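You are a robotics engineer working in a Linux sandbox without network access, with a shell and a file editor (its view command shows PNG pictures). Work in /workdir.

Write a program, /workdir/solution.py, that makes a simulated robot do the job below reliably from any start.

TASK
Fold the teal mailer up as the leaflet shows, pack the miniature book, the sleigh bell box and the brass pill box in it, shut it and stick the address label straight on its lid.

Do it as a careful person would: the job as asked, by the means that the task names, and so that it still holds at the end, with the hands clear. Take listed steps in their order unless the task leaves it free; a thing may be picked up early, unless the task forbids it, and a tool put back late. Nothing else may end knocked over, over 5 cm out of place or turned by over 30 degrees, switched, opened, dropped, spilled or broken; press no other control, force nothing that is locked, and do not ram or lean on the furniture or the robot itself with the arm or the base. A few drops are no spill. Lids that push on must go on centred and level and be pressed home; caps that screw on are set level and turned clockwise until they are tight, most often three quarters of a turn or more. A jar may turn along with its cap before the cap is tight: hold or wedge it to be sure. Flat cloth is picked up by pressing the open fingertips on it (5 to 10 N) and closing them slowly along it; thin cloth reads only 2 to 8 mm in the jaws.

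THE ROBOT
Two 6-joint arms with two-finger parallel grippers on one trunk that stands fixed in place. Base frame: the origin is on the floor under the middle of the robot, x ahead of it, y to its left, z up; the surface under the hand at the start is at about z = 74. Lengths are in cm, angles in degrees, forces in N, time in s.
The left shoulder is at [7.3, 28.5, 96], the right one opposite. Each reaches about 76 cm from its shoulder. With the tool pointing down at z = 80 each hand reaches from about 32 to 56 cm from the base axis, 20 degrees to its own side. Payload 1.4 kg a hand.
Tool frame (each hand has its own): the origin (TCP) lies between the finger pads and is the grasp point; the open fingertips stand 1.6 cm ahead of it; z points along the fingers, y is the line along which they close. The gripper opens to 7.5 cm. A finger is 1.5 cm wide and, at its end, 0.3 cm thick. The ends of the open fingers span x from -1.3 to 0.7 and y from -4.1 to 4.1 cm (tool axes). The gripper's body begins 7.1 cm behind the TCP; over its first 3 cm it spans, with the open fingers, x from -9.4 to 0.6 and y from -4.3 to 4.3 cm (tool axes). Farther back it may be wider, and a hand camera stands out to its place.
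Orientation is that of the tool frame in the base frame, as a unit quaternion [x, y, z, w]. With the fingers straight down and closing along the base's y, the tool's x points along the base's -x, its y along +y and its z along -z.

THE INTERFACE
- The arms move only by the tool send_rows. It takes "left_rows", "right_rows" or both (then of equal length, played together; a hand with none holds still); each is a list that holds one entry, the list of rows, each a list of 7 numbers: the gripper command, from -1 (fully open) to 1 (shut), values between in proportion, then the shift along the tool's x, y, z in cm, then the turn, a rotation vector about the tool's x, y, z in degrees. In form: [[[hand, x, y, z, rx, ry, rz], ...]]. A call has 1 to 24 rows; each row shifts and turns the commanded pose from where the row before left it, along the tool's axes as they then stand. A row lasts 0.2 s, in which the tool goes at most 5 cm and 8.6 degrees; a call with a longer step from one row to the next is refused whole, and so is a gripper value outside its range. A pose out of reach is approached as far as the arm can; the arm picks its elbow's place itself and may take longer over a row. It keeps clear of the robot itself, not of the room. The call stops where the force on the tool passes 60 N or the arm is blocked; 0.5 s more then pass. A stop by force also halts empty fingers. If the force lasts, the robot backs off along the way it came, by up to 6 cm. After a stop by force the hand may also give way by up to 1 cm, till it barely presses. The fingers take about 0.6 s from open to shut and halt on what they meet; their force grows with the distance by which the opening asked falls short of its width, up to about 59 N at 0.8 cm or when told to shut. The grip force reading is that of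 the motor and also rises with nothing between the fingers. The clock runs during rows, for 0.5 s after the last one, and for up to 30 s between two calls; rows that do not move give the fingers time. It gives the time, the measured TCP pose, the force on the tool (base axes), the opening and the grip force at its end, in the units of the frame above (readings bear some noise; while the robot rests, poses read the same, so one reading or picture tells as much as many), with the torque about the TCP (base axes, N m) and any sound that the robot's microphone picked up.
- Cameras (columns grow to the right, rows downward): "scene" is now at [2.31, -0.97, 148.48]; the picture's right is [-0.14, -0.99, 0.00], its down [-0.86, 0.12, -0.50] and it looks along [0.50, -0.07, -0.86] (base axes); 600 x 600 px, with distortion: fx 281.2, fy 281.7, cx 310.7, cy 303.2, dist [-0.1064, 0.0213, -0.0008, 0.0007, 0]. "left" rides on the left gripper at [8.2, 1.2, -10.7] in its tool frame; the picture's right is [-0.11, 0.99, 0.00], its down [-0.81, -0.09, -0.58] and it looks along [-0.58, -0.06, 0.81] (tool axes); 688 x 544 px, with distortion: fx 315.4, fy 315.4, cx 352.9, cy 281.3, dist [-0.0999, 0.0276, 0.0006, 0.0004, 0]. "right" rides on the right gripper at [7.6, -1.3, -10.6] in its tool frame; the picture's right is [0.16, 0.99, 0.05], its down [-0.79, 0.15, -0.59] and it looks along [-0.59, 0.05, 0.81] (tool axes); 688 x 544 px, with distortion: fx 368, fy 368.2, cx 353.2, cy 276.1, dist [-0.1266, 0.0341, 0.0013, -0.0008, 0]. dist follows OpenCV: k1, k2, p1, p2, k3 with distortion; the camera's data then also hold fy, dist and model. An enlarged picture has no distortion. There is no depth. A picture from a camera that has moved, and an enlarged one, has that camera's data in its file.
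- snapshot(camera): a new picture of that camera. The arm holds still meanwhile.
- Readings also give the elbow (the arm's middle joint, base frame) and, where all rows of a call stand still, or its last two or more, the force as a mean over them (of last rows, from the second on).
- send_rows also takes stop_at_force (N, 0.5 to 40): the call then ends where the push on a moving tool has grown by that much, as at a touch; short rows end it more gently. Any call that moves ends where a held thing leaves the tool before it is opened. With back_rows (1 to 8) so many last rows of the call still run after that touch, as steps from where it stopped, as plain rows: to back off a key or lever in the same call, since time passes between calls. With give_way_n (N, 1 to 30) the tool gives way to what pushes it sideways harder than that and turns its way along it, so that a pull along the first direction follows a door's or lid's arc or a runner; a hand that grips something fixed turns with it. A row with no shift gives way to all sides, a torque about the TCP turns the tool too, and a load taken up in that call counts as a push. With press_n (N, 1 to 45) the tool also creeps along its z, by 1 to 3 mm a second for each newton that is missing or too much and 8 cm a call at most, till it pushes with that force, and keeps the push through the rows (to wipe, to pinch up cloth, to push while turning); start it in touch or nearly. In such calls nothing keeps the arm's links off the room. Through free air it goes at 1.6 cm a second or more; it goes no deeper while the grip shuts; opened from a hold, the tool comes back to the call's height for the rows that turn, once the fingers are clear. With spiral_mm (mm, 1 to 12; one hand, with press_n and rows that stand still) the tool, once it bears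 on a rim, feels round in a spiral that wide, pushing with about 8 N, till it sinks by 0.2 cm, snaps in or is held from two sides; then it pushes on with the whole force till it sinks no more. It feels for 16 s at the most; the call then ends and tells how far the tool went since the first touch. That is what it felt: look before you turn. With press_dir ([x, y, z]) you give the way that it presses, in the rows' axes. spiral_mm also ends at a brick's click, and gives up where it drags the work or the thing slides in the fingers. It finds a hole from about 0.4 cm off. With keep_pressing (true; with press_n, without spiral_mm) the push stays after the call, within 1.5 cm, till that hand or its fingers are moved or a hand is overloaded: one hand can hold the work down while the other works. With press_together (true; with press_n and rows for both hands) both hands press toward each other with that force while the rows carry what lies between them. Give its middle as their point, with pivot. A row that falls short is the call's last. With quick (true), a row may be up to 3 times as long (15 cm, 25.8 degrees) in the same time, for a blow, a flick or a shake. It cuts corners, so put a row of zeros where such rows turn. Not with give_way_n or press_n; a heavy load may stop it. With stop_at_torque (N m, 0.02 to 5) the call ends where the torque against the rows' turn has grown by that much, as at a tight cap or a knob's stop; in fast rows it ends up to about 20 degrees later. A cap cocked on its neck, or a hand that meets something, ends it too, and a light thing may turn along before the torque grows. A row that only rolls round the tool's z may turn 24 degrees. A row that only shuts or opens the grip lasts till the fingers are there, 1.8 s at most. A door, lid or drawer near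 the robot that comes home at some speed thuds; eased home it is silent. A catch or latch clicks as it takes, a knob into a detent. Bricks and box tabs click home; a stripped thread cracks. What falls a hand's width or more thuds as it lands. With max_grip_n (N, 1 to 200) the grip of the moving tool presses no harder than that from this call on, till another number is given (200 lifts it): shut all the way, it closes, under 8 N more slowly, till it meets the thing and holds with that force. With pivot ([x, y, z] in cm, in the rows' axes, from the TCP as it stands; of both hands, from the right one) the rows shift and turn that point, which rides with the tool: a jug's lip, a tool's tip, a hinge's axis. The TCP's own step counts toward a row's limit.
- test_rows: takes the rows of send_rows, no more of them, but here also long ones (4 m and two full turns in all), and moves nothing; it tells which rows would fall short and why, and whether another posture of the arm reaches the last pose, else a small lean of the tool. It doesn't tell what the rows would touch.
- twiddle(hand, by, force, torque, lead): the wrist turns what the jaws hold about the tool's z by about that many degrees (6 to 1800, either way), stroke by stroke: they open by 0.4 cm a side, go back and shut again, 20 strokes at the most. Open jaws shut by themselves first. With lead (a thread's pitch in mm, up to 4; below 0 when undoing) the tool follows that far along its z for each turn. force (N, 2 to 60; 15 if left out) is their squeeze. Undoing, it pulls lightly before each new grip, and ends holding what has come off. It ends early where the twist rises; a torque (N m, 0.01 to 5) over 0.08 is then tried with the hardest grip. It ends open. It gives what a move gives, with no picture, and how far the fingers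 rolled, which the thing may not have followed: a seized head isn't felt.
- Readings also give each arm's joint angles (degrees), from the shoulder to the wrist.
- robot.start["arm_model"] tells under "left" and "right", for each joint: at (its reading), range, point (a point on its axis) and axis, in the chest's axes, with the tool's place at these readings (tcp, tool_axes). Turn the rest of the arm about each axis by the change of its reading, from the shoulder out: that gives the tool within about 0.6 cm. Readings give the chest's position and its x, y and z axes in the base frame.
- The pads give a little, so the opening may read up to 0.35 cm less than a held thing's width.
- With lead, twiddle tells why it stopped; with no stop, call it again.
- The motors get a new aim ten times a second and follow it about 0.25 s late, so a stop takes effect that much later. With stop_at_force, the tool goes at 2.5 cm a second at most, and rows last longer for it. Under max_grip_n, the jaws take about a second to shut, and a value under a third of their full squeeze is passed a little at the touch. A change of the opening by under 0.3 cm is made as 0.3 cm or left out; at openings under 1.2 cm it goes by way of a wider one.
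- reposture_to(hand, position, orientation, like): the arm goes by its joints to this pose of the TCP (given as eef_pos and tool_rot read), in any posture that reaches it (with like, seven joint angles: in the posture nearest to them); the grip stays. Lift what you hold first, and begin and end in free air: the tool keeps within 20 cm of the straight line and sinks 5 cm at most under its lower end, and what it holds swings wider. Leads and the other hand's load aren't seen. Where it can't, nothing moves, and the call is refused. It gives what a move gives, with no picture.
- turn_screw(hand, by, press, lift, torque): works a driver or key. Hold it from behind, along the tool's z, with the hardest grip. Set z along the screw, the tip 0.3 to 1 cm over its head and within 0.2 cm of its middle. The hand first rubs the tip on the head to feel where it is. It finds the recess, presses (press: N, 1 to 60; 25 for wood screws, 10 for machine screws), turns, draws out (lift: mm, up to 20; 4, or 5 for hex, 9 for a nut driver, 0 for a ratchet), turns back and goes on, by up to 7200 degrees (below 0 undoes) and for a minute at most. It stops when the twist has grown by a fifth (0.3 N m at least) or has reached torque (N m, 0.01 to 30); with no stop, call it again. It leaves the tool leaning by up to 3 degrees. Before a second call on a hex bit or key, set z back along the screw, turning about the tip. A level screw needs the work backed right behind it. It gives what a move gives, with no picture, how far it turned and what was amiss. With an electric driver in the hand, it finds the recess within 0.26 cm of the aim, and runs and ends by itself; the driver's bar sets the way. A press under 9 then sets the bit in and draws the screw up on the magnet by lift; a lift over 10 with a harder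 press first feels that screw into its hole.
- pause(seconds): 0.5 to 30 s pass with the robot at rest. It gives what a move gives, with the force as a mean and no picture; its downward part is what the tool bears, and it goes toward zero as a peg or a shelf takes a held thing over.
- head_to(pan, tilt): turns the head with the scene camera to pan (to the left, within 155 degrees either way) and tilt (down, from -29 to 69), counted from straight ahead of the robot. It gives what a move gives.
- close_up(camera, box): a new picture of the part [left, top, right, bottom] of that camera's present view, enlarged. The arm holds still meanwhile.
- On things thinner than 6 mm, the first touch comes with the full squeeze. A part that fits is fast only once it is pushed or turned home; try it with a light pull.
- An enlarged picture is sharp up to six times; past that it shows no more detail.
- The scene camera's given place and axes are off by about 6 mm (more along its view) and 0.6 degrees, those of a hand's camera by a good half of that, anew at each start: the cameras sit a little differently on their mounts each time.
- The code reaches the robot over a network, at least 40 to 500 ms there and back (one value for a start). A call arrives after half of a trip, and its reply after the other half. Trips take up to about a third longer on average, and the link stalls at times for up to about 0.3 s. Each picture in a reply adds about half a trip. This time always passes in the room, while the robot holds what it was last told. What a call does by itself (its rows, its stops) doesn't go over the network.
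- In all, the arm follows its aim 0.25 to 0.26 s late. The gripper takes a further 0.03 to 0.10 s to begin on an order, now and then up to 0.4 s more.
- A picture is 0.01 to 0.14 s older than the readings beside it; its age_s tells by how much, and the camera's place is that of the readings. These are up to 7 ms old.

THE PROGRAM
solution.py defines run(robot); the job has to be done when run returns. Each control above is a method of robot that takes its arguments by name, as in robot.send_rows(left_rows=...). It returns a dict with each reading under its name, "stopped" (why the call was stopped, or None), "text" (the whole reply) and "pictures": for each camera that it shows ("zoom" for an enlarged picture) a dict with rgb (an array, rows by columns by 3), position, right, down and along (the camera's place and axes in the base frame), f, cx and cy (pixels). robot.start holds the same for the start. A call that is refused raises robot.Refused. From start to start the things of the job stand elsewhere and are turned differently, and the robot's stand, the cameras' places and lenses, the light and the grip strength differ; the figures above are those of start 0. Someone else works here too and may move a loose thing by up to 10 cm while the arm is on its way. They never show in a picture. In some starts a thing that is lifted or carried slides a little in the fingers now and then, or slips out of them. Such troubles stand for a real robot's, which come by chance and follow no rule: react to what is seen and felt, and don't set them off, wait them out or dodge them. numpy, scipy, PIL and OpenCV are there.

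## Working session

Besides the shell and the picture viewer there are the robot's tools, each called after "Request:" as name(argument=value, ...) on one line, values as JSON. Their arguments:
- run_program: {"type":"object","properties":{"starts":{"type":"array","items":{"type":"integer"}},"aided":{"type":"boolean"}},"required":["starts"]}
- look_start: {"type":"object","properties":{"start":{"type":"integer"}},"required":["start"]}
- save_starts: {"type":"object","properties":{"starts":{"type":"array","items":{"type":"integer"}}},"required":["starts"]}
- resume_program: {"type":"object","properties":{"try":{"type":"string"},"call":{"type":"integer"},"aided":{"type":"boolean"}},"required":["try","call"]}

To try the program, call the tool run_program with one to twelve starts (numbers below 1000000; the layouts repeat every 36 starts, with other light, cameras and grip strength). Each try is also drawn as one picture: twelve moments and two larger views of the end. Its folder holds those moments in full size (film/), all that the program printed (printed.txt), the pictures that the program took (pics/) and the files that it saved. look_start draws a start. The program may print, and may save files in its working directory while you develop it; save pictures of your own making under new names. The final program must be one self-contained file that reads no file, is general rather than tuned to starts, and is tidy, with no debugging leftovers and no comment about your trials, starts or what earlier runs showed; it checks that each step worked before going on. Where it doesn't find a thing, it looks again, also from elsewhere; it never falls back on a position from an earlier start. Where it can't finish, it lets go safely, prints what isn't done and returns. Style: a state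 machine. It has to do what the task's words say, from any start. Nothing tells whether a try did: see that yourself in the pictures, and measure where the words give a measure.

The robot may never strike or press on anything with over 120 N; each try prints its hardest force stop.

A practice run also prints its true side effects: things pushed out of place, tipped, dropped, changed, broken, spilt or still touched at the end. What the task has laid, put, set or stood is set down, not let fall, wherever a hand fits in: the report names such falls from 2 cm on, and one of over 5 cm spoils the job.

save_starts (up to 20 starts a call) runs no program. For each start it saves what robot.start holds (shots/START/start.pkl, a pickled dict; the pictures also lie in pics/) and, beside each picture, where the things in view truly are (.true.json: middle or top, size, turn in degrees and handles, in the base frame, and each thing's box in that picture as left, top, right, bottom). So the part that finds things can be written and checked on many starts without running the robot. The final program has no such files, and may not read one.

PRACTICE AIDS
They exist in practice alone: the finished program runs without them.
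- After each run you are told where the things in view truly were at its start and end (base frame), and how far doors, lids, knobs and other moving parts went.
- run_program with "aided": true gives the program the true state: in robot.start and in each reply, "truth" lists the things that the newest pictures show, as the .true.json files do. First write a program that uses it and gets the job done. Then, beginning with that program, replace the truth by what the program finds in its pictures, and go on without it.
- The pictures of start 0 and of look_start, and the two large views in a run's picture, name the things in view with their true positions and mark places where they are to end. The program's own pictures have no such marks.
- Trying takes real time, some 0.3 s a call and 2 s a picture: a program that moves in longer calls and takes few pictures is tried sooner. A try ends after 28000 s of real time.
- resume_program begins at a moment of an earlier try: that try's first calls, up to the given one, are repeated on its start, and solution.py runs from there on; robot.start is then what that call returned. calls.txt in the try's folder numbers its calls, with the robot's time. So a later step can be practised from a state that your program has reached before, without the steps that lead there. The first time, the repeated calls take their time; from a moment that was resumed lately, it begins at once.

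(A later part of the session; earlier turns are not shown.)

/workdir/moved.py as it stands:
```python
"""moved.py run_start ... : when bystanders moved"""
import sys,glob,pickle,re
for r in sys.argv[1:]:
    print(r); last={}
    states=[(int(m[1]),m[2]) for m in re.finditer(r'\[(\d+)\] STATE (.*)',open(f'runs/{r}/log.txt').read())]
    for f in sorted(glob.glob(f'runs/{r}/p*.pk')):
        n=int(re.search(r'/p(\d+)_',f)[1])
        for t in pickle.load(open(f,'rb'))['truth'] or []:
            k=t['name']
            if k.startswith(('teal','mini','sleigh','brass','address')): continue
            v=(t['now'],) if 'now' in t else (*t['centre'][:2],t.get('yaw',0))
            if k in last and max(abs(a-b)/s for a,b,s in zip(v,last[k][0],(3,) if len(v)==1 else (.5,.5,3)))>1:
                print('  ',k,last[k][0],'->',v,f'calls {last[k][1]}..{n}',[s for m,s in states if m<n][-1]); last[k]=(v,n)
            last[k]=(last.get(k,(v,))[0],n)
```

```bash
cd /workdir && python3 moved.py $(ls runs | grep ^126) | grep -v 'order tray' ; grep -h "leant\|TEXT.*force" runs/126_start*/log.txt | cut -c1-100 | head; for s in 133 67; do grep -E "\] way|leant|'tray'" runs/126_start$s/log.txt | cut -c1-150; done; n=$(grep "STATE turn the box" runs/126_start56/log.txt | sed -E 's/^\[([0-9]+).*/\1/'); ./lx 126_start56 $n 999 190; cat src/j_label.py
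```

```text
126_start133
   mailing carton right flap (5.0,) -> (-1.3,) calls 338..361 fold the left ears in 
126_start137
126_start161
126_start171
126_start37
126_start38
126_start40
126_start44
126_start55
126_start56
126_start66
126_start67
   mailing carton left flap (7.0,) -> (-0.8,) calls 261..285 fold the left ears in 
[346] TEXT ['the left forearm leant on something, up to 8 N']
[351] TEXT ['the left forearm leant on something, up to 8 N']
[352] TEXT ['the left forearm leant on something, up to 8 N']
[353] TEXT ['the left forearm leant on something, up to 8 N']
[354] TEXT ['the left forearm leant on something, up to 9 N']
[356] TEXT ['the left forearm leant on something, up to 8 N']
[357] TEXT ['the left forearm leant on something, up to 6 N']
[358] TEXT ['the left forearm leant on something, up to 6 N']
[413] TEXT ['the left forearm leant on something, up to 5 N']
[418] TEXT ['the left forearm leant on something, up to 5 N']
[8] {'tray': (array([ 41.2, -33. ]), 15), 'carton': (array([54.6, 36.4]), -170)} 0.73 [(41.4, -33.1, 73.8, -166.0, 0)]
[247] way right 0.61 [-7.  0.  8.] [-7.  0.  8.]
[346] TEXT ['the left forearm leant on something, up to 8 N']
[351] TEXT ['the left forearm leant on something, up to 8 N']
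[352] TEXT ['the left forearm leant on something, up to 8 N']
[353] TEXT ['the left forearm leant on something, up to 8 N']
[354] TEXT ['the left forearm leant on something, up to 9 N']
[356] TEXT ['the left forearm leant on something, up to 8 N']
[357] TEXT ['the left forearm leant on something, up to 6 N']
[358] TEXT ['the left forearm leant on something, up to 6 N']
[413] TEXT ['the left forearm leant on something, up to 5 N']
[418] TEXT ['the left forearm leant on something, up to 5 N']
[419] TEXT ['the left forearm leant on something, up to 4 N']
[423] TEXT ['the left forearm leant on something, up to 6 N']
[425] TEXT ['the left forearm leant on something, up to 5 N']
[427] TEXT ['the left forearm leant on something, up to 9 N']
[429] TEXT ['the left forearm leant on something, up to 10 N']
[431] TEXT ['the left forearm leant on something, up to 15 N']
[433] TEXT ['the left forearm leant on something, up to 15 N']
[434] TEXT ['the left forearm leant on something, up to 15 N']
[436] TEXT ['the left forearm leant on something, up to 4 N']
[8] {'tray': (array([ 44.6, -18.2]), 105), 'carton': (array([56.2, 51.3]), -155)} 0.63 []
[235] way right 0.82 [-7.  0.  8.] [-7.  0.  8.]
[275] way left 0.6 [-7.  0.  8.] [-7.  0.  8.]
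[444] way right 1.28 [-7.  0.  8.] [-7.  0.  8.]
[471] way right 1.68 [-7.  0.  8.] [-7.  0.  8.]
[509] way right 0.82 [-7.  0.  8.] [-7.  0.  8.]
[539] way right 0.81 [-7.  0.  8.] [-7.  0.  8.]
[650] STATE turn the box to the label 
[652] label [34.76 37.9 80.9 ] -114.0 0.72 [(35.0, 37.6, 81.7, -113.0, 0)]
[652] pinch (2, -1, 50, 0) 1.3
[652] plan (2.5, (-10.5, 0.0, 0), (10.5, 0.0, 0))
[655] touch [-0.67 -0.55]
[656] skim [-0.3 -0.16 -0.24 -0.67] [-0.1 0.18 -0.11 -0.55]
[657] skim [0.16 -0.44 0.1 -0.67] [0.11 0.52 0.05 -0.55]
[658] skim [-0.05 -0.59 0.12 -0.67] [0.26 0.34 0.03 -0.55]
[659] skim [-0.3 -0.59 0.12 -0.67] [0.3 0.3 0.02 -0.55]
[660] skim [-0.37 -0.53 0.08 -0.67] [0.56 0.37 0.04 -0.55]
[661] skim [-0.62 -0.56 0.11 -0.67] [0.68 0.27 0.02 -0.55]
[662] skim [-0.62 -0.48 -0.02 -0.57] [0.88 0.33 0.25 -0.45]
[663] skim [-0.9 -0.39 -0. -0.47] [0.83 0.32 -0.02 -0.35]
[664] skim [-0.84 -0.37 0.03 -0.37] [0.96 0.24 0.12 -0.25]
[665] skim [-0.99 -0.19 -0.02 -0.27] [1.02 0.33 0.04 -0.15]
[666] skim [-0.96 -0.2 0.04 -0.17] [0.96 0.22 -0.03 -0.05]
[667] skim [-0.96 -0.18 -0.02 -0.07] [0.98 0.24 0.05 0.05]
[671] dragged [42. 6.] -103.0 Wl=93 @42.1,5.9,-98
[672] STATE peel the label 
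[674] on lid [-3.63 -1.96 6.61] -3.0 0.18 [(35.0, 37.6, 81.7, -113.0, 0)]
[675] label [34.76 37.9 80.9 ] -114.0 0.72 [(35.0, 37.6, 81.7, -113.0, 0)]
[678] label [34.86 38.14 80.9 ] -113.5 0.43
[678] pinch (0, -1, 50, 0) 1.6
[681] scooped lid=91 tuck=88 Wl=93 @42.1,5.9,-98 | [-33.5 -10.1 10.2] [0.1 -0. 0.1] 7.45
[682] nip -1.85 1.47 0.68
[683] peel 6 [-2.94 -2.59 1.13] 0.0 [2.37 -1.2 1.82]
[684] peel 12 [-2.74 -2.59 1.44] 0.0 [4.52 -1.69 0.34]
[685] peel 18 [-2.45 -2.57 1.54] 0.0 [4.56 -2.07 0.95]
[687] peeled 224.0 98.0 119.0 [(34.3, 37.7, 87.9, -121.0, 59)] [(38.5, 36.1, 77.9, -114.0, 0)]
[688] STATE lay the label on the lid 
[690] on lid [-3.53 -1.97 6.61] -3.0 0.18 [(34.3, 37.7, 87.9, -121.0, 59)]
[694] laid lid=91 tuck=88 Wl=93 Wr=93 @42.1,5.9,-98 | [-3.3 -1.5 8. ] [-0.4 -1.2 1.1] 0.0
[694] [(43.3, 6.1, 82.1, -100.0, 8)]
[696] held lid=92 tuck=88 Wl=93 Wr=93 @42.1,5.9,-99 | [-3.6 -0.3 6.3] [0.2 0.2 -7.6] 3.12
[696] [(44.9, 6.1, 80.7, -104.0, 2)]
[698] off lid=92 tuck=88 Wr=93 @43.1,5.8,-100 | [-3.4 -1.5 6.6] [0. -0.6 -7. ] 7.49
[698] [(45.8, 5.8, 80.7, -105.0, 2)]
[702] on lid [-0.45 2.49 6.61] -4.0 0.68 [(45.8, 5.8, 80.7, -105.0, 2)]
[703] STATE press the label down straight 
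[705] on lid [-0.45 2.49 6.61] -4.0 0.68 [(45.8, 5.8, 80.7, -105.0, 2)]
[715] on lid [-0.45 2.49 6.61] -4.0 0.68 [(45.8, 5.9, 80.7, -105.0, 2)]
[718] teal above 0.0 lid=91 tuck=88 Wl=93 Wr=93 @43.0,5.8,-100
[721] END cpu 62.7


# ---- Labelling -------------------------------------------------------------------------------------------------------

ON_LID = pose(p=(0, 0.35, HIGH + CARD))


def shade(picture, label, rows):
    """The brightness of the feeder's top along some rows of the label's frame."""
    return np.median(sample(picture.rgb, picture.project(apply(label, block(range(-4, 5), rows, (0,))))[None]))


class Labelling(Closing):
    """Peels the label off its feeder by a front corner, lays it on the lid and presses it down."""

    corner, pinch, nip = 3.3, np.eye(3), (-1.9, 0.5)

    def on_label(self, frame, y, z, opening=0.0, push=(0, 0, 0)):
        """The left hand's station with its lower fingertip in line with the label's corner."""
        spot = fingertip(self.pinch, -Z - Y, opening)
        return Station(frame @ tip_at((self.corner, y, z), self.pinch, spot), opening, frame[:3, :3] @ push)

    def over_label(self, frame, opening, lift, force=0.0):
        """The left hand's station, stood upright, with its far fingertip over the label's middle strip."""
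        R = turn(X, math.degrees(math.acos(abs(self.pinch[2, 1]))) - 98) @ self.pinch
        return Station(frame @ tip_at((self.corner, 1.2, lift), R, fingertip(R, Y, opening)), opening, -force * Z)

    def peeled(self, angle):
        """The frame of the label's pinched side once it is bent up by an angle."""
        side = np.sign(self.corner)
        return self.label @ about(side * LABEL_X / 3 * X, -side * Y, angle)

    def plan_pinch(self, places):
        """Chooses how to pinch the label, and the first of the box's places at which the arm can lay it so."""
        arm, obstacles = self.rig.left, Boxes(self.fixtures.values())

        def merit(option):
            k, side, bend, skew = option
            self.corner, self.pinch = 3.3 * side, turn(X, -bend) @ pointing(turn(Z, skew) @ -Y, side * X)
            stations = [self.on_label(self.label, -5, 1, OPEN), self.on_label(self.label, -2, 8),
                        self.on_label(self.peeled(30), -2, 1),
                        self.on_label(places[k] @ ON_LID, 0.5, 8), self.on_label(places[k] @ ON_LID, -2, 0.5),
                        self.over_label(places[k] @ ON_LID, 3.0, 2.0)]
            room = min(1.6, *(arm.room(station.pose, obstacles) for station in stations))
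            return room - 0.15 * k - 0.02 * bend - 0.02 * abs(skew)

        best = max(product(range(len(places)), (1, -1), (50, 60, 70, 77), (0, -15, 15, -30, 30)), key=merit)
        log('pinch', best, merit(best) + 1)
        merit(best)
        return places[best[0]]

    def face_label(self):
        """Turns the shut box, if need be, so that the left arm can bring the label onto it."""
        self.look()
        if not self.find_label(self.rig.picture()):
            self.turn_head(*((15, 58), (0, 62))[self.attempt % 2])
            return False
        others = [self.best_place(pose(turn(Z, yaw), (42, 6, self.table)), []) for yaw in (-90, -103, -116, -129)]
        place = self.plan_pinch([self.mailer.T, *others])
        if place is self.mailer.T:
            return True
        self.drag(place, [[(s * 10.5, 0, 5, 90 - 90 * s) for s in (-1, 1)]], squeeze=7)
        return apart(self.mailer.T, place)[1] < 6

    def scoop_label(self):
        """Bends the label's overhanging strip up with the lower finger and shuts the fingers on it."""
        arm, at = self.rig.left, partial(self.on_label, self.label)
        sine, cosine = np.abs(self.pinch[1:, 1])
        depth, hinge = min(1.5, OPEN * cosine - 0.6), np.array([-LABEL_Y / 3, 0])
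        under = [hinge + polar(2 * LABEL_Y / 3, 180 - angle) + (depth * cosine / sine + 0.45, -depth)
                 for angle in (0, 15, 25, 36)]
        nip = hinge + (0.7 + 0.2 * self.attempt) * np.array([-cosine, sine])
        self.swing({arm: at(-5.2, 2.5, OPEN)})
        self.rig.move({arm: [at(y, z, OPEN) for y, z in [(-5.2, -0.3), (-4.7, -depth), *under]]}, 3)
        self.peek('scooped', arm)
        nipping = [at(*nip + (-0.1, 0.05), 1.5)] * 3 + [at(*nip, 0, 1.5 * self.pinch[:, 2])] * 5
        self.rig.move({arm: nipping}, 2, max_grip_n=200)

    def peel_label(self):
        """Pinches the label and lifts it until the pull gives way; the hand's camera checks the bare feeder."""
        arm = self.rig.left
        if self.label_on_lid() is not None:
            return True
        if not self.find_label(self.rig.picture()):
            return False
        obstacles = self.obstacles(arm)
        views = [arm.within_reach(tip_at(self.label[:3, 3] + [1, 2, 6], turn(Z, heading) @ hand((-11, 4))), TIP, 6, 50)
                 for heading in (-70, -40, -100, 0, 90)]
        self.swing({arm: Station(max(views, key=lambda T: min(arm.room(T, obstacles), 3)), OPEN)})
        self.rig.wait()
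        before = self.rig.picture(arm)
        label, _ = match_label(before, self.label, 3, 0.2, range(-20, 21, 2))
        label, match = match_label(before, label, 0.5, 0.07, np.arange(-1.5, 1.6, 0.5))
        log('label', label[:3, 3], rotvec(label)[2], match)
        if match < 0.25:
            raise Trouble("the label does not show in the hand's camera")
        self.label, at = label, partial(self.on_label, label)
        self.plan_pinch([self.mailer.T])
        self.scoop_label()
        self.nip = y, z = apply(inv(label) @ arm.pose(), TIP)[1:]
        log('nip', y, z, arm.opening)
        for angle, force in ((6, 2), (12, 3), (18, 4), (24, 5), (30, 6), (30, 8)):
            self.rig.move({arm: [self.on_label(self.peeled(angle), y, z, 0, force * Z)] * 2}, 2)
            log('peel', angle, apply(inv(label) @ arm.pose(), TIP), arm.opening, arm.pushing())
            if force > 3 and arm.pushing()[2] < 0.45 * force:
                break
        self.rig.move({arm: [self.on_label(self.peeled(angle), y, z + 3), at(y - 0.5, 9)]}, 5)
        after = self.rig.picture(arm)
        was, now = (shade(picture, label, (0, 2, 4)) for picture in (before, after))
        bare = shade(after, label, (6, 7, 8))
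        log('peeled', was, now, bare, true_of('address label'), true_of('feeder'))
        if now > max(0.7 * was, 1.7 * bare):
            raise Trouble("the label is still on its feeder")
        return True

    def lay_label(self):
        """Sets the hanging label's far edge on the lid, lowers the rest and spreads the fingers to free its corner."""
        arm, (y, z) = self.rig.left, self.nip
        if self.label_on_lid() is not None:
            return True
        at, holding = (partial(station, self.mailer.T @ ON_LID) for station in (self.on_label, self.over_label))

        def sloped(angle, lift=0.0):
            back, up = polar(4 * LABEL_Y / 3, angle)
            return at(y + 4 * LABEL_Y / 3 - back, z + up + lift)

        slope = math.degrees(math.acos(abs(self.pinch[2, 1])))
        self.rig.move({arm: [sloped(slope, 5)]}, 10)
        self.rig.move({arm: [sloped(slope, 1)]}, 5)
        self.rig.move({arm: [sloped(angle) for angle in np.linspace(slope, 0, 6)]}, 2)
        self.peek('laid', arm)
        log(true_of('address label'))
        self.rig.move({arm: [at(y, z + 0.2, 1.5), holding(3.0, 0.7), *[holding(3.0, -0.3, 8)] * 3]}, 3)
        self.peek('held', arm)
        log(true_of('address label'))
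        self.rig.move({arm: [holding(opening, -0.3, 8) for opening in (*np.linspace(3.0, OPEN, 12), OPEN, OPEN)]}, 3)
        self.peek('off', arm)
        log(true_of('address label'))
        self.rig.move({arm: [holding(OPEN, 0.5), holding(OPEN, 5)]}, 4)
        self.withdraw(-1)
        return self.label_on_lid() is not None

    def label_on_lid(self):
        """The label's pose on the lid as the head sees it, or None."""
        self.look(slide=3)
        picture = self.overview()
        label, match = match_sketch(picture, teal_of(picture)[..., 1] < 0.15, [(1.0, LABEL)], self.mailer.T @ ON_LID,
                                    3.5, 0.1, range(-12, 13))
        log('on lid', apply(inv(self.mailer.T), label[:3, 3]), rotvec(inv(self.mailer.T) @ label)[2], match, true_of('address label'))
        return label if match > 0.35 else None

    def press_label(self):
        """Presses the label down spot by spot; tells whether it lies straight and the lid is still shut."""
        arm, label = self.rig.right, self.label_on_lid()
        if label is None:
            return False
        stations = []
        for spot in apply(label, block((-3.3, 0, 3.3), (3.1, 0, -3.1), (0,))):
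            up, down = (tip_at(spot + lift * Z, hand((-15, -10))) for lift in (1.5, -0.3))
            stations += [Station(up, 0.0), *[Station(down, 0.0, -4 * Z)] * 3, Station(up, 0.0)]
        self.swing({arm: raised(stations[0], 4)})
        self.rig.move({arm: stations + [raised(stations[-1], 4)]}, 4)
        self.withdraw(1)
        label = self.label_on_lid()
        return label is not None and apart(self.mailer.T, label)[1] < 6 and self.is_shut()
```

```bash
cd /workdir && wc -l src/*.py && cat src/j_label.py
```

```text
    78 src/a_base.py
    52 src/b_arm.py
   117 src/c_model.py
   291 src/d_rig.py
   386 src/e_vision.py
   194 src/f_job.py
   238 src/g_0hand.py
   437 src/g_fold.py
   119 src/h_pack.py
   168 src/i_lid.py
   165 src/j_label.py
    97 src/k_main.py
    19 src/y_try.py
    72 src/z_dev.py
  2433 total


# ---- Labelling -------------------------------------------------------------------------------------------------------

ON_LID = pose(p=(0, 0.35, HIGH + CARD))


def shade(picture, label, rows):
    """The brightness of the feeder's top along some rows of the label's frame."""
    return np.median(sample(picture.rgb, picture.project(apply(label, block(range(-4, 5), rows, (0,))))[None]))


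class Labelling(Closing):
    """Peels the label off its feeder by a front corner, lays it on the lid and presses it down."""

    corner, pinch, nip = 3.3, np.eye(3), (-1.9, 0.5)

    def on_label(self, frame, y, z, opening=0.0, push=(0, 0, 0)):
        """The left hand's station with its lower fingertip in line with the label's corner."""
        spot = fingertip(self.pinch, -Z - Y, opening)
        return Station(frame @ tip_at((self.corner, y, z), self.pinch, spot), opening, frame[:3, :3] @ push)

    def over_label(self, frame, opening, lift, force=0.0):
        """The left hand's station, stood upright, with its far fingertip over the label's middle strip."""
        R = turn(X, math.degrees(math.acos(abs(self.pinch[2, 1]))) - 98) @ self.pinch
        return Station(frame @ tip_at((self.corner, 1.2, lift), R, fingertip(R, Y, opening)), opening, -force * Z)

    def peeled(self, angle):
        """The frame of the label's pinched side once it is bent up by an angle."""
        side = np.sign(self.corner)
        return self.label @ about(side * LABEL_X / 3 * X, -side * Y, angle)

    def plan_pinch(self, places):
        """Chooses how to pinch the label, and the first of the box's places at which the arm can lay it so."""
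        arm, obstacles = self.rig.left, Boxes(self.fixtures.values())

        def merit(option):
            k, side, bend, skew = option
            self.corner, self.pinch = 3.3 * side, turn(X, -bend) @ pointing(turn(Z, skew) @ -Y, side * X)
            stations = [self.on_label(self.label, -5, 1, OPEN), self.on_label(self.label, -2, 8),
                        self.on_label(self.peeled(30), -2, 1),
                        self.on_label(places[k] @ ON_LID, 0.5, 8), self.on_label(places[k] @ ON_LID, -2, 0.5),
                        self.over_label(places[k] @ ON_LID, 3.0, 2.0)]
            room = min(1.6, *(arm.room(station.pose, obstacles) for station in stations))
            return room - 0.15 * k - 0.02 * bend - 0.02 * abs(skew)

        best = max(product(range(len(places)), (1, -1), (50, 60, 70, 77), (0, -15, 15, -30, 30)), key=merit)
        log('pinch', best, merit(best) + 1)
        merit(best)
        return places[best[0]]

    def face_label(self):
        """Turns the shut box, if need be, so that the left arm can bring the label onto it."""
        self.look()
        if not self.find_label(self.rig.picture()):
            self.turn_head(*((15, 58), (0, 62))[self.attempt % 2])
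            return False
        others = [self.best_place(pose(turn(Z, yaw), (42, 6, self.table)), []) for yaw in (-90, -103, -116, -129)]
        place = self.plan_pinch([self.mailer.T, *others])
        if place is self.mailer.T:
            return True
        self.drag(place, [[(s * 10.5, 0, 5, 90 - 90 * s) for s in (-1, 1)]], squeeze=7)
        return apart(self.mailer.T, place)[1] < 6

    def scoop_label(self):
        """Bends the label's overhanging strip up with the lower finger and shuts the fingers on it."""
        arm, at = self.rig.left, partial(self.on_label, self.label)
        sine, cosine = np.abs(self.pinch[1:, 1])
        depth, hinge = min(1.5, OPEN * cosine - 0.6), np.array([-LABEL_Y / 3, 0])
        under = [hinge + polar(2 * LABEL_Y / 3, 180 - angle) + (depth * cosine / sine + 0.45, -depth)
                 for angle in (0, 15, 25, 36)]
        nip = hinge + (0.7 + 0.2 * self.attempt) * np.array([-cosine, sine])
        self.swing({arm: at(-5.2, 2.5, OPEN)})
        self.rig.move({arm: [at(y, z, OPEN) for y, z in [(-5.2, -0.3), (-4.7, -depth), *under]]}, 3)
        self.peek('scooped', arm)
        nipping = [at(*nip + (-0.1, 0.05), 1.5)] * 3 + [at(*nip, 0, 1.5 * self.pinch[:, 2])] * 5
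        self.rig.move({arm: nipping}, 2, max_grip_n=200)

    def peel_label(self):
        """Pinches the label and lifts it until the pull gives way; the hand's camera checks the bare feeder."""
        arm = self.rig.left
        if self.label_on_lid() is not None:
            return True
        if not self.find_label(self.rig.picture()):
            return False
        obstacles = self.obstacles(arm)
        views = [arm.within_reach(tip_at(self.label[:3, 3] + [1, 2, 6], turn(Z, heading) @ hand((-11, 4))), TIP, 6, 50)
                 for heading in (-70, -40, -100, 0, 90)]
        self.swing({arm: Station(max(views, key=lambda T: min(arm.room(T, obstacles), 3)), OPEN)})
        self.rig.wait()
        before = self.rig.picture(arm)
        label, _ = match_label(before, self.label, 3, 0.2, range(-20, 21, 2))
        label, match = match_label(before, label, 0.5, 0.07, np.arange(-1.5, 1.6, 0.5))
        log('label', label[:3, 3], rotvec(label)[2], match)
        if match < 0.25:
            raise Trouble("the label does not show in the hand's camera")
        self.label, at = label, partial(self.on_label, label)
        self.plan_pinch([self.mailer.T])
        self.scoop_label()
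        self.nip = y, z = apply(inv(label) @ arm.pose(), TIP)[1:]
        log('nip', y, z, arm.opening)
        for angle, force in ((6, 2), (12, 3), (18, 4), (24, 5), (30, 6), (30, 8)):
            self.rig.move({arm: [self.on_label(self.peeled(angle), y, z, 0, force * Z)] * 2}, 2)
            log('peel', angle, apply(inv(label) @ arm.pose(), TIP), arm.opening, arm.pushing())
            if force > 3 and arm.pushing()[2] < 0.45 * force:
                break
        self.rig.move({arm: [self.on_label(self.peeled(angle), y, z + 3), at(y - 0.5, 9)]}, 5)
        after = self.rig.picture(arm)
        was, now = (shade(picture, label, (0, 2, 4)) for picture in (before, after))
        bare = shade(after, label, (6, 7, 8))
        log('peeled', was, now, bare, true_of('address label'), true_of('feeder'))
        if now > max(0.7 * was, 1.7 * bare):
            raise Trouble("the label is still on its feeder")
        return True

    def lay_label(self):
        """Sets the hanging label's far edge on the lid, lowers the rest and spreads the fingers to free its corner."""
        arm, (y, z) = self.rig.left, self.nip
        if self.label_on_lid() is not None:
            return True
        at, holding = (partial(station, self.mailer.T @ ON_LID) for station in (self.on_label, self.over_label))

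        def sloped(angle, lift=0.0):
            back, up = polar(4 * LABEL_Y / 3, angle)
            return at(y + 4 * LABEL_Y / 3 - back, z + up + lift)

        slope = math.degrees(math.acos(abs(self.pinch[2, 1])))
        self.rig.move({arm: [sloped(slope, 5)]}, 10)
        self.rig.move({arm: [sloped(slope, 1)]}, 5)
        self.rig.move({arm: [sloped(angle) for angle in np.linspace(slope, 0, 6)]}, 2)
        self.peek('laid', arm)
        log(true_of('address label'))
        self.rig.move({arm: [at(y, z + 0.2, 1.5), holding(3.0, 0.7), *[holding(3.0, -0.3, 8)] * 3]}, 3)
        self.peek('held', arm)
        log(true_of('address label'))
        self.rig.move({arm: [holding(opening, -0.3, 8) for opening in (*np.linspace(3.0, OPEN, 12), OPEN, OPEN)]}, 3)
        self.peek('off', arm)
        log(true_of('address label'))
        self.rig.move({arm: [holding(OPEN, 0.5), holding(OPEN, 5)]}, 4)
        self.withdraw(-1)
        return self.label_on_lid() is not None

    def label_on_lid(self):
        """The label's pose on the lid as the head sees it, or None."""
        self.look(slide=3)
        picture = self.overview()
        label, match = match_sketch(picture, teal_of(picture)[..., 1] < 0.15, [(1.0, LABEL)], self.mailer.T @ ON_LID,
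                                    3.5, 0.1, range(-12, 13))
        log('on lid', apply(inv(self.mailer.T), label[:3, 3]), rotvec(inv(self.mailer.T) @ label)[2], match, true_of('address label'))
        return label if match > 0.35 else None

    def press_label(self):
        """Presses the label down spot by spot; tells whether it lies straight and the lid is still shut."""
        arm, label = self.rig.right, self.label_on_lid()
        if label is None:
            return False
        stations = []
        for spot in apply(label, block((-3.3, 0, 3.3), (3.1, 0, -3.1), (0,))):
            up, down = (tip_at(spot + lift * Z, hand((-15, -10))) for lift in (1.5, -0.3))
            stations += [Station(up, 0.0), *[Station(down, 0.0, -4 * Z)] * 3, Station(up, 0.0)]
        self.swing({arm: raised(stations[0], 4)})
        self.rig.move({arm: stations + [raised(stations[-1], 4)]}, 4)
        self.withdraw(1)
        label = self.label_on_lid()
        return label is not None and apart(self.mailer.T, label)[1] < 6 and self.is_shut()
```

```bash
cd /workdir && cat src/g_0hand.py
```

```text
# ---- Handling the mailer ---------------------------------------------------------------------------------------------

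def sided(side, outward, back, heading=90.0):
    """A hand's orientation in the mailer's frame, given for the right hand and mirrored for the left."""
    return hand((side * outward, back), 90 + side * (heading - 90))


def pointing(wrist, bulge):
    """The orientation with the wrist in one direction from the fingertips and the bulge toward another."""
    z = -unit(wrist)
    x = -unit(bulge - z * (z @ bulge))
    return np.c_[x, np.cross(z, x), z]


def fingertip(R, toward, opening):
    """The inner corner of the finger that lies farther along a direction."""
    return TIP + np.sign(R[:, 1] @ toward) * opening / 2 * Y


class Crease:
    """Places and directions about one panel's crease, in the mailer's frame."""

    def __init__(self, name, angles, along):
        parent, point, outward, _ = PANELS[name]
        place = folded(angles)[parent]
        self.centre = apply(place, np.array([*point, CARD / 2]) + along * np.abs(np.cross(outward, Z)))
        self.flat, self.up = place[:3, :3] @ outward, place[:3, 2]

    def out(self, angle):
        return polar(1, angle) @ [self.flat, self.up]

    def at(self, angle, radius, lift=0.0):
        return self.centre + radius * self.out(angle) + lift * self.out(angle + 90)


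def flipped(room):
    return [(-x, *rest) for x, *rest in room]


# Free space that the hands need beside the mailer, as balls (x, y, z, radius) in its frame.
ROOM_FOR_BACK = [(-25, y, 4, 1.5) for y in (-5, 4)] + [(-34, 0, 10.4, 2.8), (-32, -3, 18, 5), (23, 7, 4.5, 2.6)]
ROOM_FOR_EARS = [(-24, y, 7, 4) for y in (-14, -6, 6, 11)] + [(-19, 11, 9, 4), (-27, 12, 14, 4)]
ROOM_FOR_FLAP = [(26, y, 1, 1.2) for y in (-2, 2)] + [(32, y, 7, 3.7) for y in (-12, -6, 0, 8)] + [(-24, 4, 15, 4.5)]
ROOM_FOR_PACKING = [(19, y, 1, 3) for y in (-6, 0, 6, 12)]
ROOM_FOR_LID = [(-27, y, 12.5, 3) for y in (2, 8, 14)] + [(-16, y, 3, 3) for y in (-6, 0, 6)]
# Nooks in the blank's edge that take a fingertip: x, y, z and the direction in which each opens.
NOOKS = {s: [(s * x, y, 0, 90 + s * (way - 90)) for x, y, way in
             ((15.7, -6.85, -45), (11.2, 12.65, 22), (15.7, 6.85, 45), (9.5, 23.5, 37))] for s in (-1, 1)}
NOOK_PAIRS = [(NOOKS[-1][1], NOOKS[1][1])] + [(NOOKS[s][0], other) for s in (-1, 1) for other in NOOKS[-s][1:]]


class Handling(Bench):
    """Ways to hold the mailer and to move it about."""

    def station(self, point, R, opening=None, push=(0, 0, 0), spot=TIP):
        """A station that is given in the mailer's frame."""
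        return Station(self.mailer.T @ tip_at(point, R, spot), opening, self.mailer.T[:3, :3] @ push)

    def pin(self, arm, point, R, opening=0.0, force=26.0):
        """Presses the mailer onto the table with a hand's fingertips."""
        point = np.array([*point, CARD][:3])
        R = max((turn(X, -lean) @ R for lean in range(0, 16, 3)),
                key=lambda R: min(arm.camera_room(self.station(point, R, push=-force * Z)), 1.2))
        for _ in range(3):
            place = self.mailer.T
            self.swing({arm: self.station(point + 6 * Z - 4 * R[:, 2], R, opening)})
            self.look(slide=1.0)
            if apart(place, self.mailer.T)[0] < 1.5:
                break
        self.sight(arm)
        self.rig.move({arm: [self.station(point + 1.5 * Z, R)]})
        self.rig.move({arm: [self.station(point - 0.5 * Z, R)]}, 3)
        for load in (8, force):
            self.feel(f'pin before {load}', arm)
            self.rig.move({arm: [self.station(point - 0.65 * Z, R, push=-load * Z)]}, 4)
            if apart(arm.pose() @ pose(p=TIP), arm.aim @ pose(p=TIP))[0] > 2.2:
                raise Trouble("the fingertips slip off the mailer")
        self.feel('pinned', arm)

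    def withdraw(self, *sides):
        """Takes hands to rest one after the other, first lifting one that pins the mailer."""
        for arm in map(self.arms.get, sides):
            if arm.push[2] < 0:
                shifts = 0.6 * Z, 2 * Z, 7 * Z - 4 * arm.aim[:3, 2]
                self.rig.move({arm: [pose(p=shift) @ arm.aim for shift in shifts]})
            self.rest(arm)

    def shut(self, arm, stations, force, speed=10.0):
        """Shuts a hand along stations with a limited force; gives the opening once the fingers stand still."""
        self.rig.move({arm: stations + stations[-1:] * 4}, speed, max_grip_n=force)
        for _ in range(4):
            before = arm.opening
            self.rig.move({arm: stations[-1:] * 3})
            log('shut', before, arm.opening)
            if before - arm.opening < 0.06:
                break
        return arm.opening

    def work(self, arm, stations, speed, brace=0.5):
        """Moves one hand while the other, which pins the mailer, leans against a share of its push."""
        other = self.arms[-arm.side]
        braces = [Station(other.aim, None, (-brace * x, -brace * y, other.push[2])) for _, _, (x, y, _) in stations]
        self.rig.move({arm: stations, other: braces}, speed)

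    def steer(self, arm, stations, speed, lowest=0.0):
        """Works along stations down to a height, adding to each push most of what held the hand back before."""
        extra = np.zeros(3)
        for T, opening, push in stations:
            self.work(arm, [Station(T, opening, push + extra)], speed)
            self.peek(f'steer {(arm.pose() - arm.aim)[:3, 3].round(1)}', arm)
            if arm.pose()[2, 3] < lowest:
                break
            extra = np.clip(extra + 0.7 * (arm.pushing() - arm.push), -5, 5)

    def clearance(self, room):
        """A function that tells for a place by how much the mailer and the room beside it run into things."""
        places = np.array([*folded(self.mailer.angles).values()])
        rim = [(*apply(places[k], point), 1.8) for point, k in zip(RIM[::5], RIM_PANEL[::5])
               if math.hypot(*point[:2]) > 10]
        balls = np.array(rim + list(room))
        weights = np.repeat([2.0, 1.0], [len(rim), len(room)])
        pillars = [(Boxes([(frame, np.vstack([corners + 99 * Z, corners - 99 * Z]))]),
                    apply(frame, corners)[:, 2].max() - self.table) for frame, corners in self.fixtures.values()]

        def crowding(T):
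            middles, (heights, radii) = apply(T, balls[:, :3]), balls.T[2:]
            overlap = weights * np.max([np.minimum(radii - pillar.gaps(middles), 4 * (top + radii - heights))
                                        for pillar, top in pillars], axis=0)
            return sum(part.max(initial=0) ** 2 for part in (overlap[balls[:, 0] > 0], overlap[balls[:, 0] <= 0]))

        return crowding

    def best_place(self, ideal, room, yaws=(0,), nearer=0.0):
        """The place near an ideal one that leaves the most room."""
        crowding = self.clearance(room)

        def shifted(x, y, yaw):
            return twist([x, y, 0, 0, 0, yaw], ideal[:3, 3]) @ ideal

        return shifted(*min(product((-nearer, 0, 1, 2, 3), range(-20, 23), yaws),
                            key=lambda move: crowding(shifted(*move)) + np.square(np.divide(move, (3, 18, 6))).sum()))

    def plan_drag(self, goal, pairs):
        """Chooses a pair of holds, and for each hand the most upright orientation that has room."""
        places = [self.mailer.T, goal]
        obstacles, halfway = [self.obstacles(place=place) for place in places], between(*places, 0.5)

        def hooks(arm, hold, line):
            swivel = math.degrees(math.atan2(*(apply(halfway, hold[:3]) - arm.kinematics.base)[1::-1]))
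            for heading, lean in product(range(-90, 91, 30), (-12, 0, 8, 16, 24, 32)):
                R = turn(Z, swivel) @ hand((-lean, 0), heading)
                merit = min(1.5, np.linalg.norm(line) / 2 - np.abs(unit(line) @ R) @ (10.7, 4, 0))
                if merit > 0:
                    merit = min(merit, *(arm.room(tip_at(apply(place, hold[:3] + lift * Z), R), around)
                                         for place, around in zip(places, obstacles) for lift in (0, 5)))
                    yield merit - 0.03 * abs(lean) - 0.2 * abs(unit(line) @ R[:, 0]), (hold, R)

        plans = []
        for rank, pair in enumerate(pairs):
            holds = sorted(np.array(pair), key=lambda hold: -apply(halfway, hold[:3])[1])
            line = halfway[:3, :3] @ (holds[0] - holds[1])[:3]
            if unit(line)[1] > 0.55:
                merits, chosen = zip(*(max(hooks(arm, hold, line), key=lambda found: found[0])
                                       for arm, hold in zip(self.arms.values(), holds)))
                plans.append((min(merits) + unit(line)[1] - 0.3 * (rank > 0), dict(zip(self.arms.values(), chosen))))
        if not plans:
            raise Trouble("the mailer offers no hold for both hands")
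        log('plan', *[(round(float(m), 1), *[(*h[:2].tolist(), round(math.degrees(math.acos(-R[2, 2] * .999999)))) for h, R in p.values()]) for m, p in sorted(plans, key=lambda p: -p[0])[:1]])
        return max(plans, key=lambda plan: plan[0])[1]

    def drag(self, goal, pairs, squeeze=0.0):
        """Slides the mailer to a place between both hands' fingertips, which skim the table without rubbing on it."""
        start, hooks = self.mailer.T, self.plan_drag(goal, pairs)
        lifts = dict.fromkeys(hooks, 0.0)

        def on(arm, share, out=0.0, lift=0.0, down=0.0):
            (hold, R), T = hooks[arm], between(start, goal, share)
            outward, lowest = T[:3, :3] @ turn(Z, hold[3]) @ X, TIP - np.clip(3 * R[2], -1, 1) * (0.4, 0.2, 0)
            return Station(tip_at(apply(T, hold[:3]) + out * outward + (lift + lifts[arm]) * Z, R, lowest),
                           0.0, -down * Z - squeeze * (out == 0) * outward)

        def both(steps, speed):
            self.rig.move({arm: [on(arm, *step) for step in steps] for arm in hooks}, speed)

        self.swing({arm: on(arm, 0, 1.5, 6) for arm in hooks})
        both([(0, 1.5, 1.2)], 10)
        both([(0, 1.5, 0), (0, 1.5, -0.4, 1.0)], 2)
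        levels = {arm: arm.pose()[2, 3] + 0.05 for arm in hooks}
        lifts.update({arm: levels[arm] - on(arm, 0).pose[2, 3] for arm in hooks})
        log('touch', np.array([*lifts.values()]))
        travel = 0.1 + max(apart(on(arm, 0).pose, on(arm, 1).pose)[0] for arm in hooks)
        shares = np.linspace(0, 1 + 0.3 / travel, math.ceil(travel / 1.5) + 1)
        for step in [(0, 1.5), *zip(shares), (shares[-1],)]:
            both([step], 3)
            log('skim', *[np.r_[(arm.pose() - arm.aim)[:2, 3], arm.pose()[2, 3] - levels[arm], lifts[arm]] for arm in hooks])
            for arm in hooks:
                height = arm.pose()[2, 3] - levels[arm]
                if np.linalg.norm((arm.aim - arm.pose())[:2, 3]) > 0.7:
                    lifts[arm] += 0.1
                    levels[arm] += max(height, 0)
                elif height > 0.13:
                    lifts[arm] -= height - 0.07
        both([(1, 0.6), (1, 1.0, 1.0)], 3)
        both([(1, 1.5, 7)], 12)
        self.mailer.T = goal
        self.rest(*hooks)
        self.look(slide=3)
        log('dragged', goal[:2, 3], rotvec(goal)[2], truth_text())

    def work_place(self, nearest, span, room):
        """A place nearby, within a span from right to left if it can be, where the mailer faces the robot."""
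        self.look()
        x, y = np.clip(apply(self.mailer.T, 5 * Y)[:2] - (5, 0), (nearest, span[0]), (43, span[1]))
        goal = self.best_place(pose(turn(Z, -90), (x, y, self.table)), room, range(-9, 10, 3), x - nearest)
        log('goal', goal[:2, 3], rotvec(goal)[2])
        return goal

    def lies_at(self, goal, slack=1.0):
        return np.divide(apart(self.mailer.T, goal), (1.3, 3.5)).max() < slack

    def place_blank(self):
        """Turns the blank to face the robot, stroke by stroke, and slides it to where it has room."""
        if self.mailer.angles["front"] > 60:
            return self.slide_box((-3, 5), ROOM_FOR_BACK)
        goal, slack = self.work_place(39.5, (-3, 5), ROOM_FOR_BACK), 1.0
        for _ in range(8):
            if self.lies_at(goal, slack):
                return True
            step, askew = goal, apart(self.mailer.T, goal)[1]
            if askew > 40:
                middle, share = pose(p=5 * Y), 1 / math.ceil(askew / 40)
                step = self.best_place(between(self.mailer.T @ middle, goal @ middle, share) @ inv(middle), [])
            elif self.lies_at(goal, 4):
                slack += 0.5
            self.drag(step, NOOK_PAIRS)
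        return False
```

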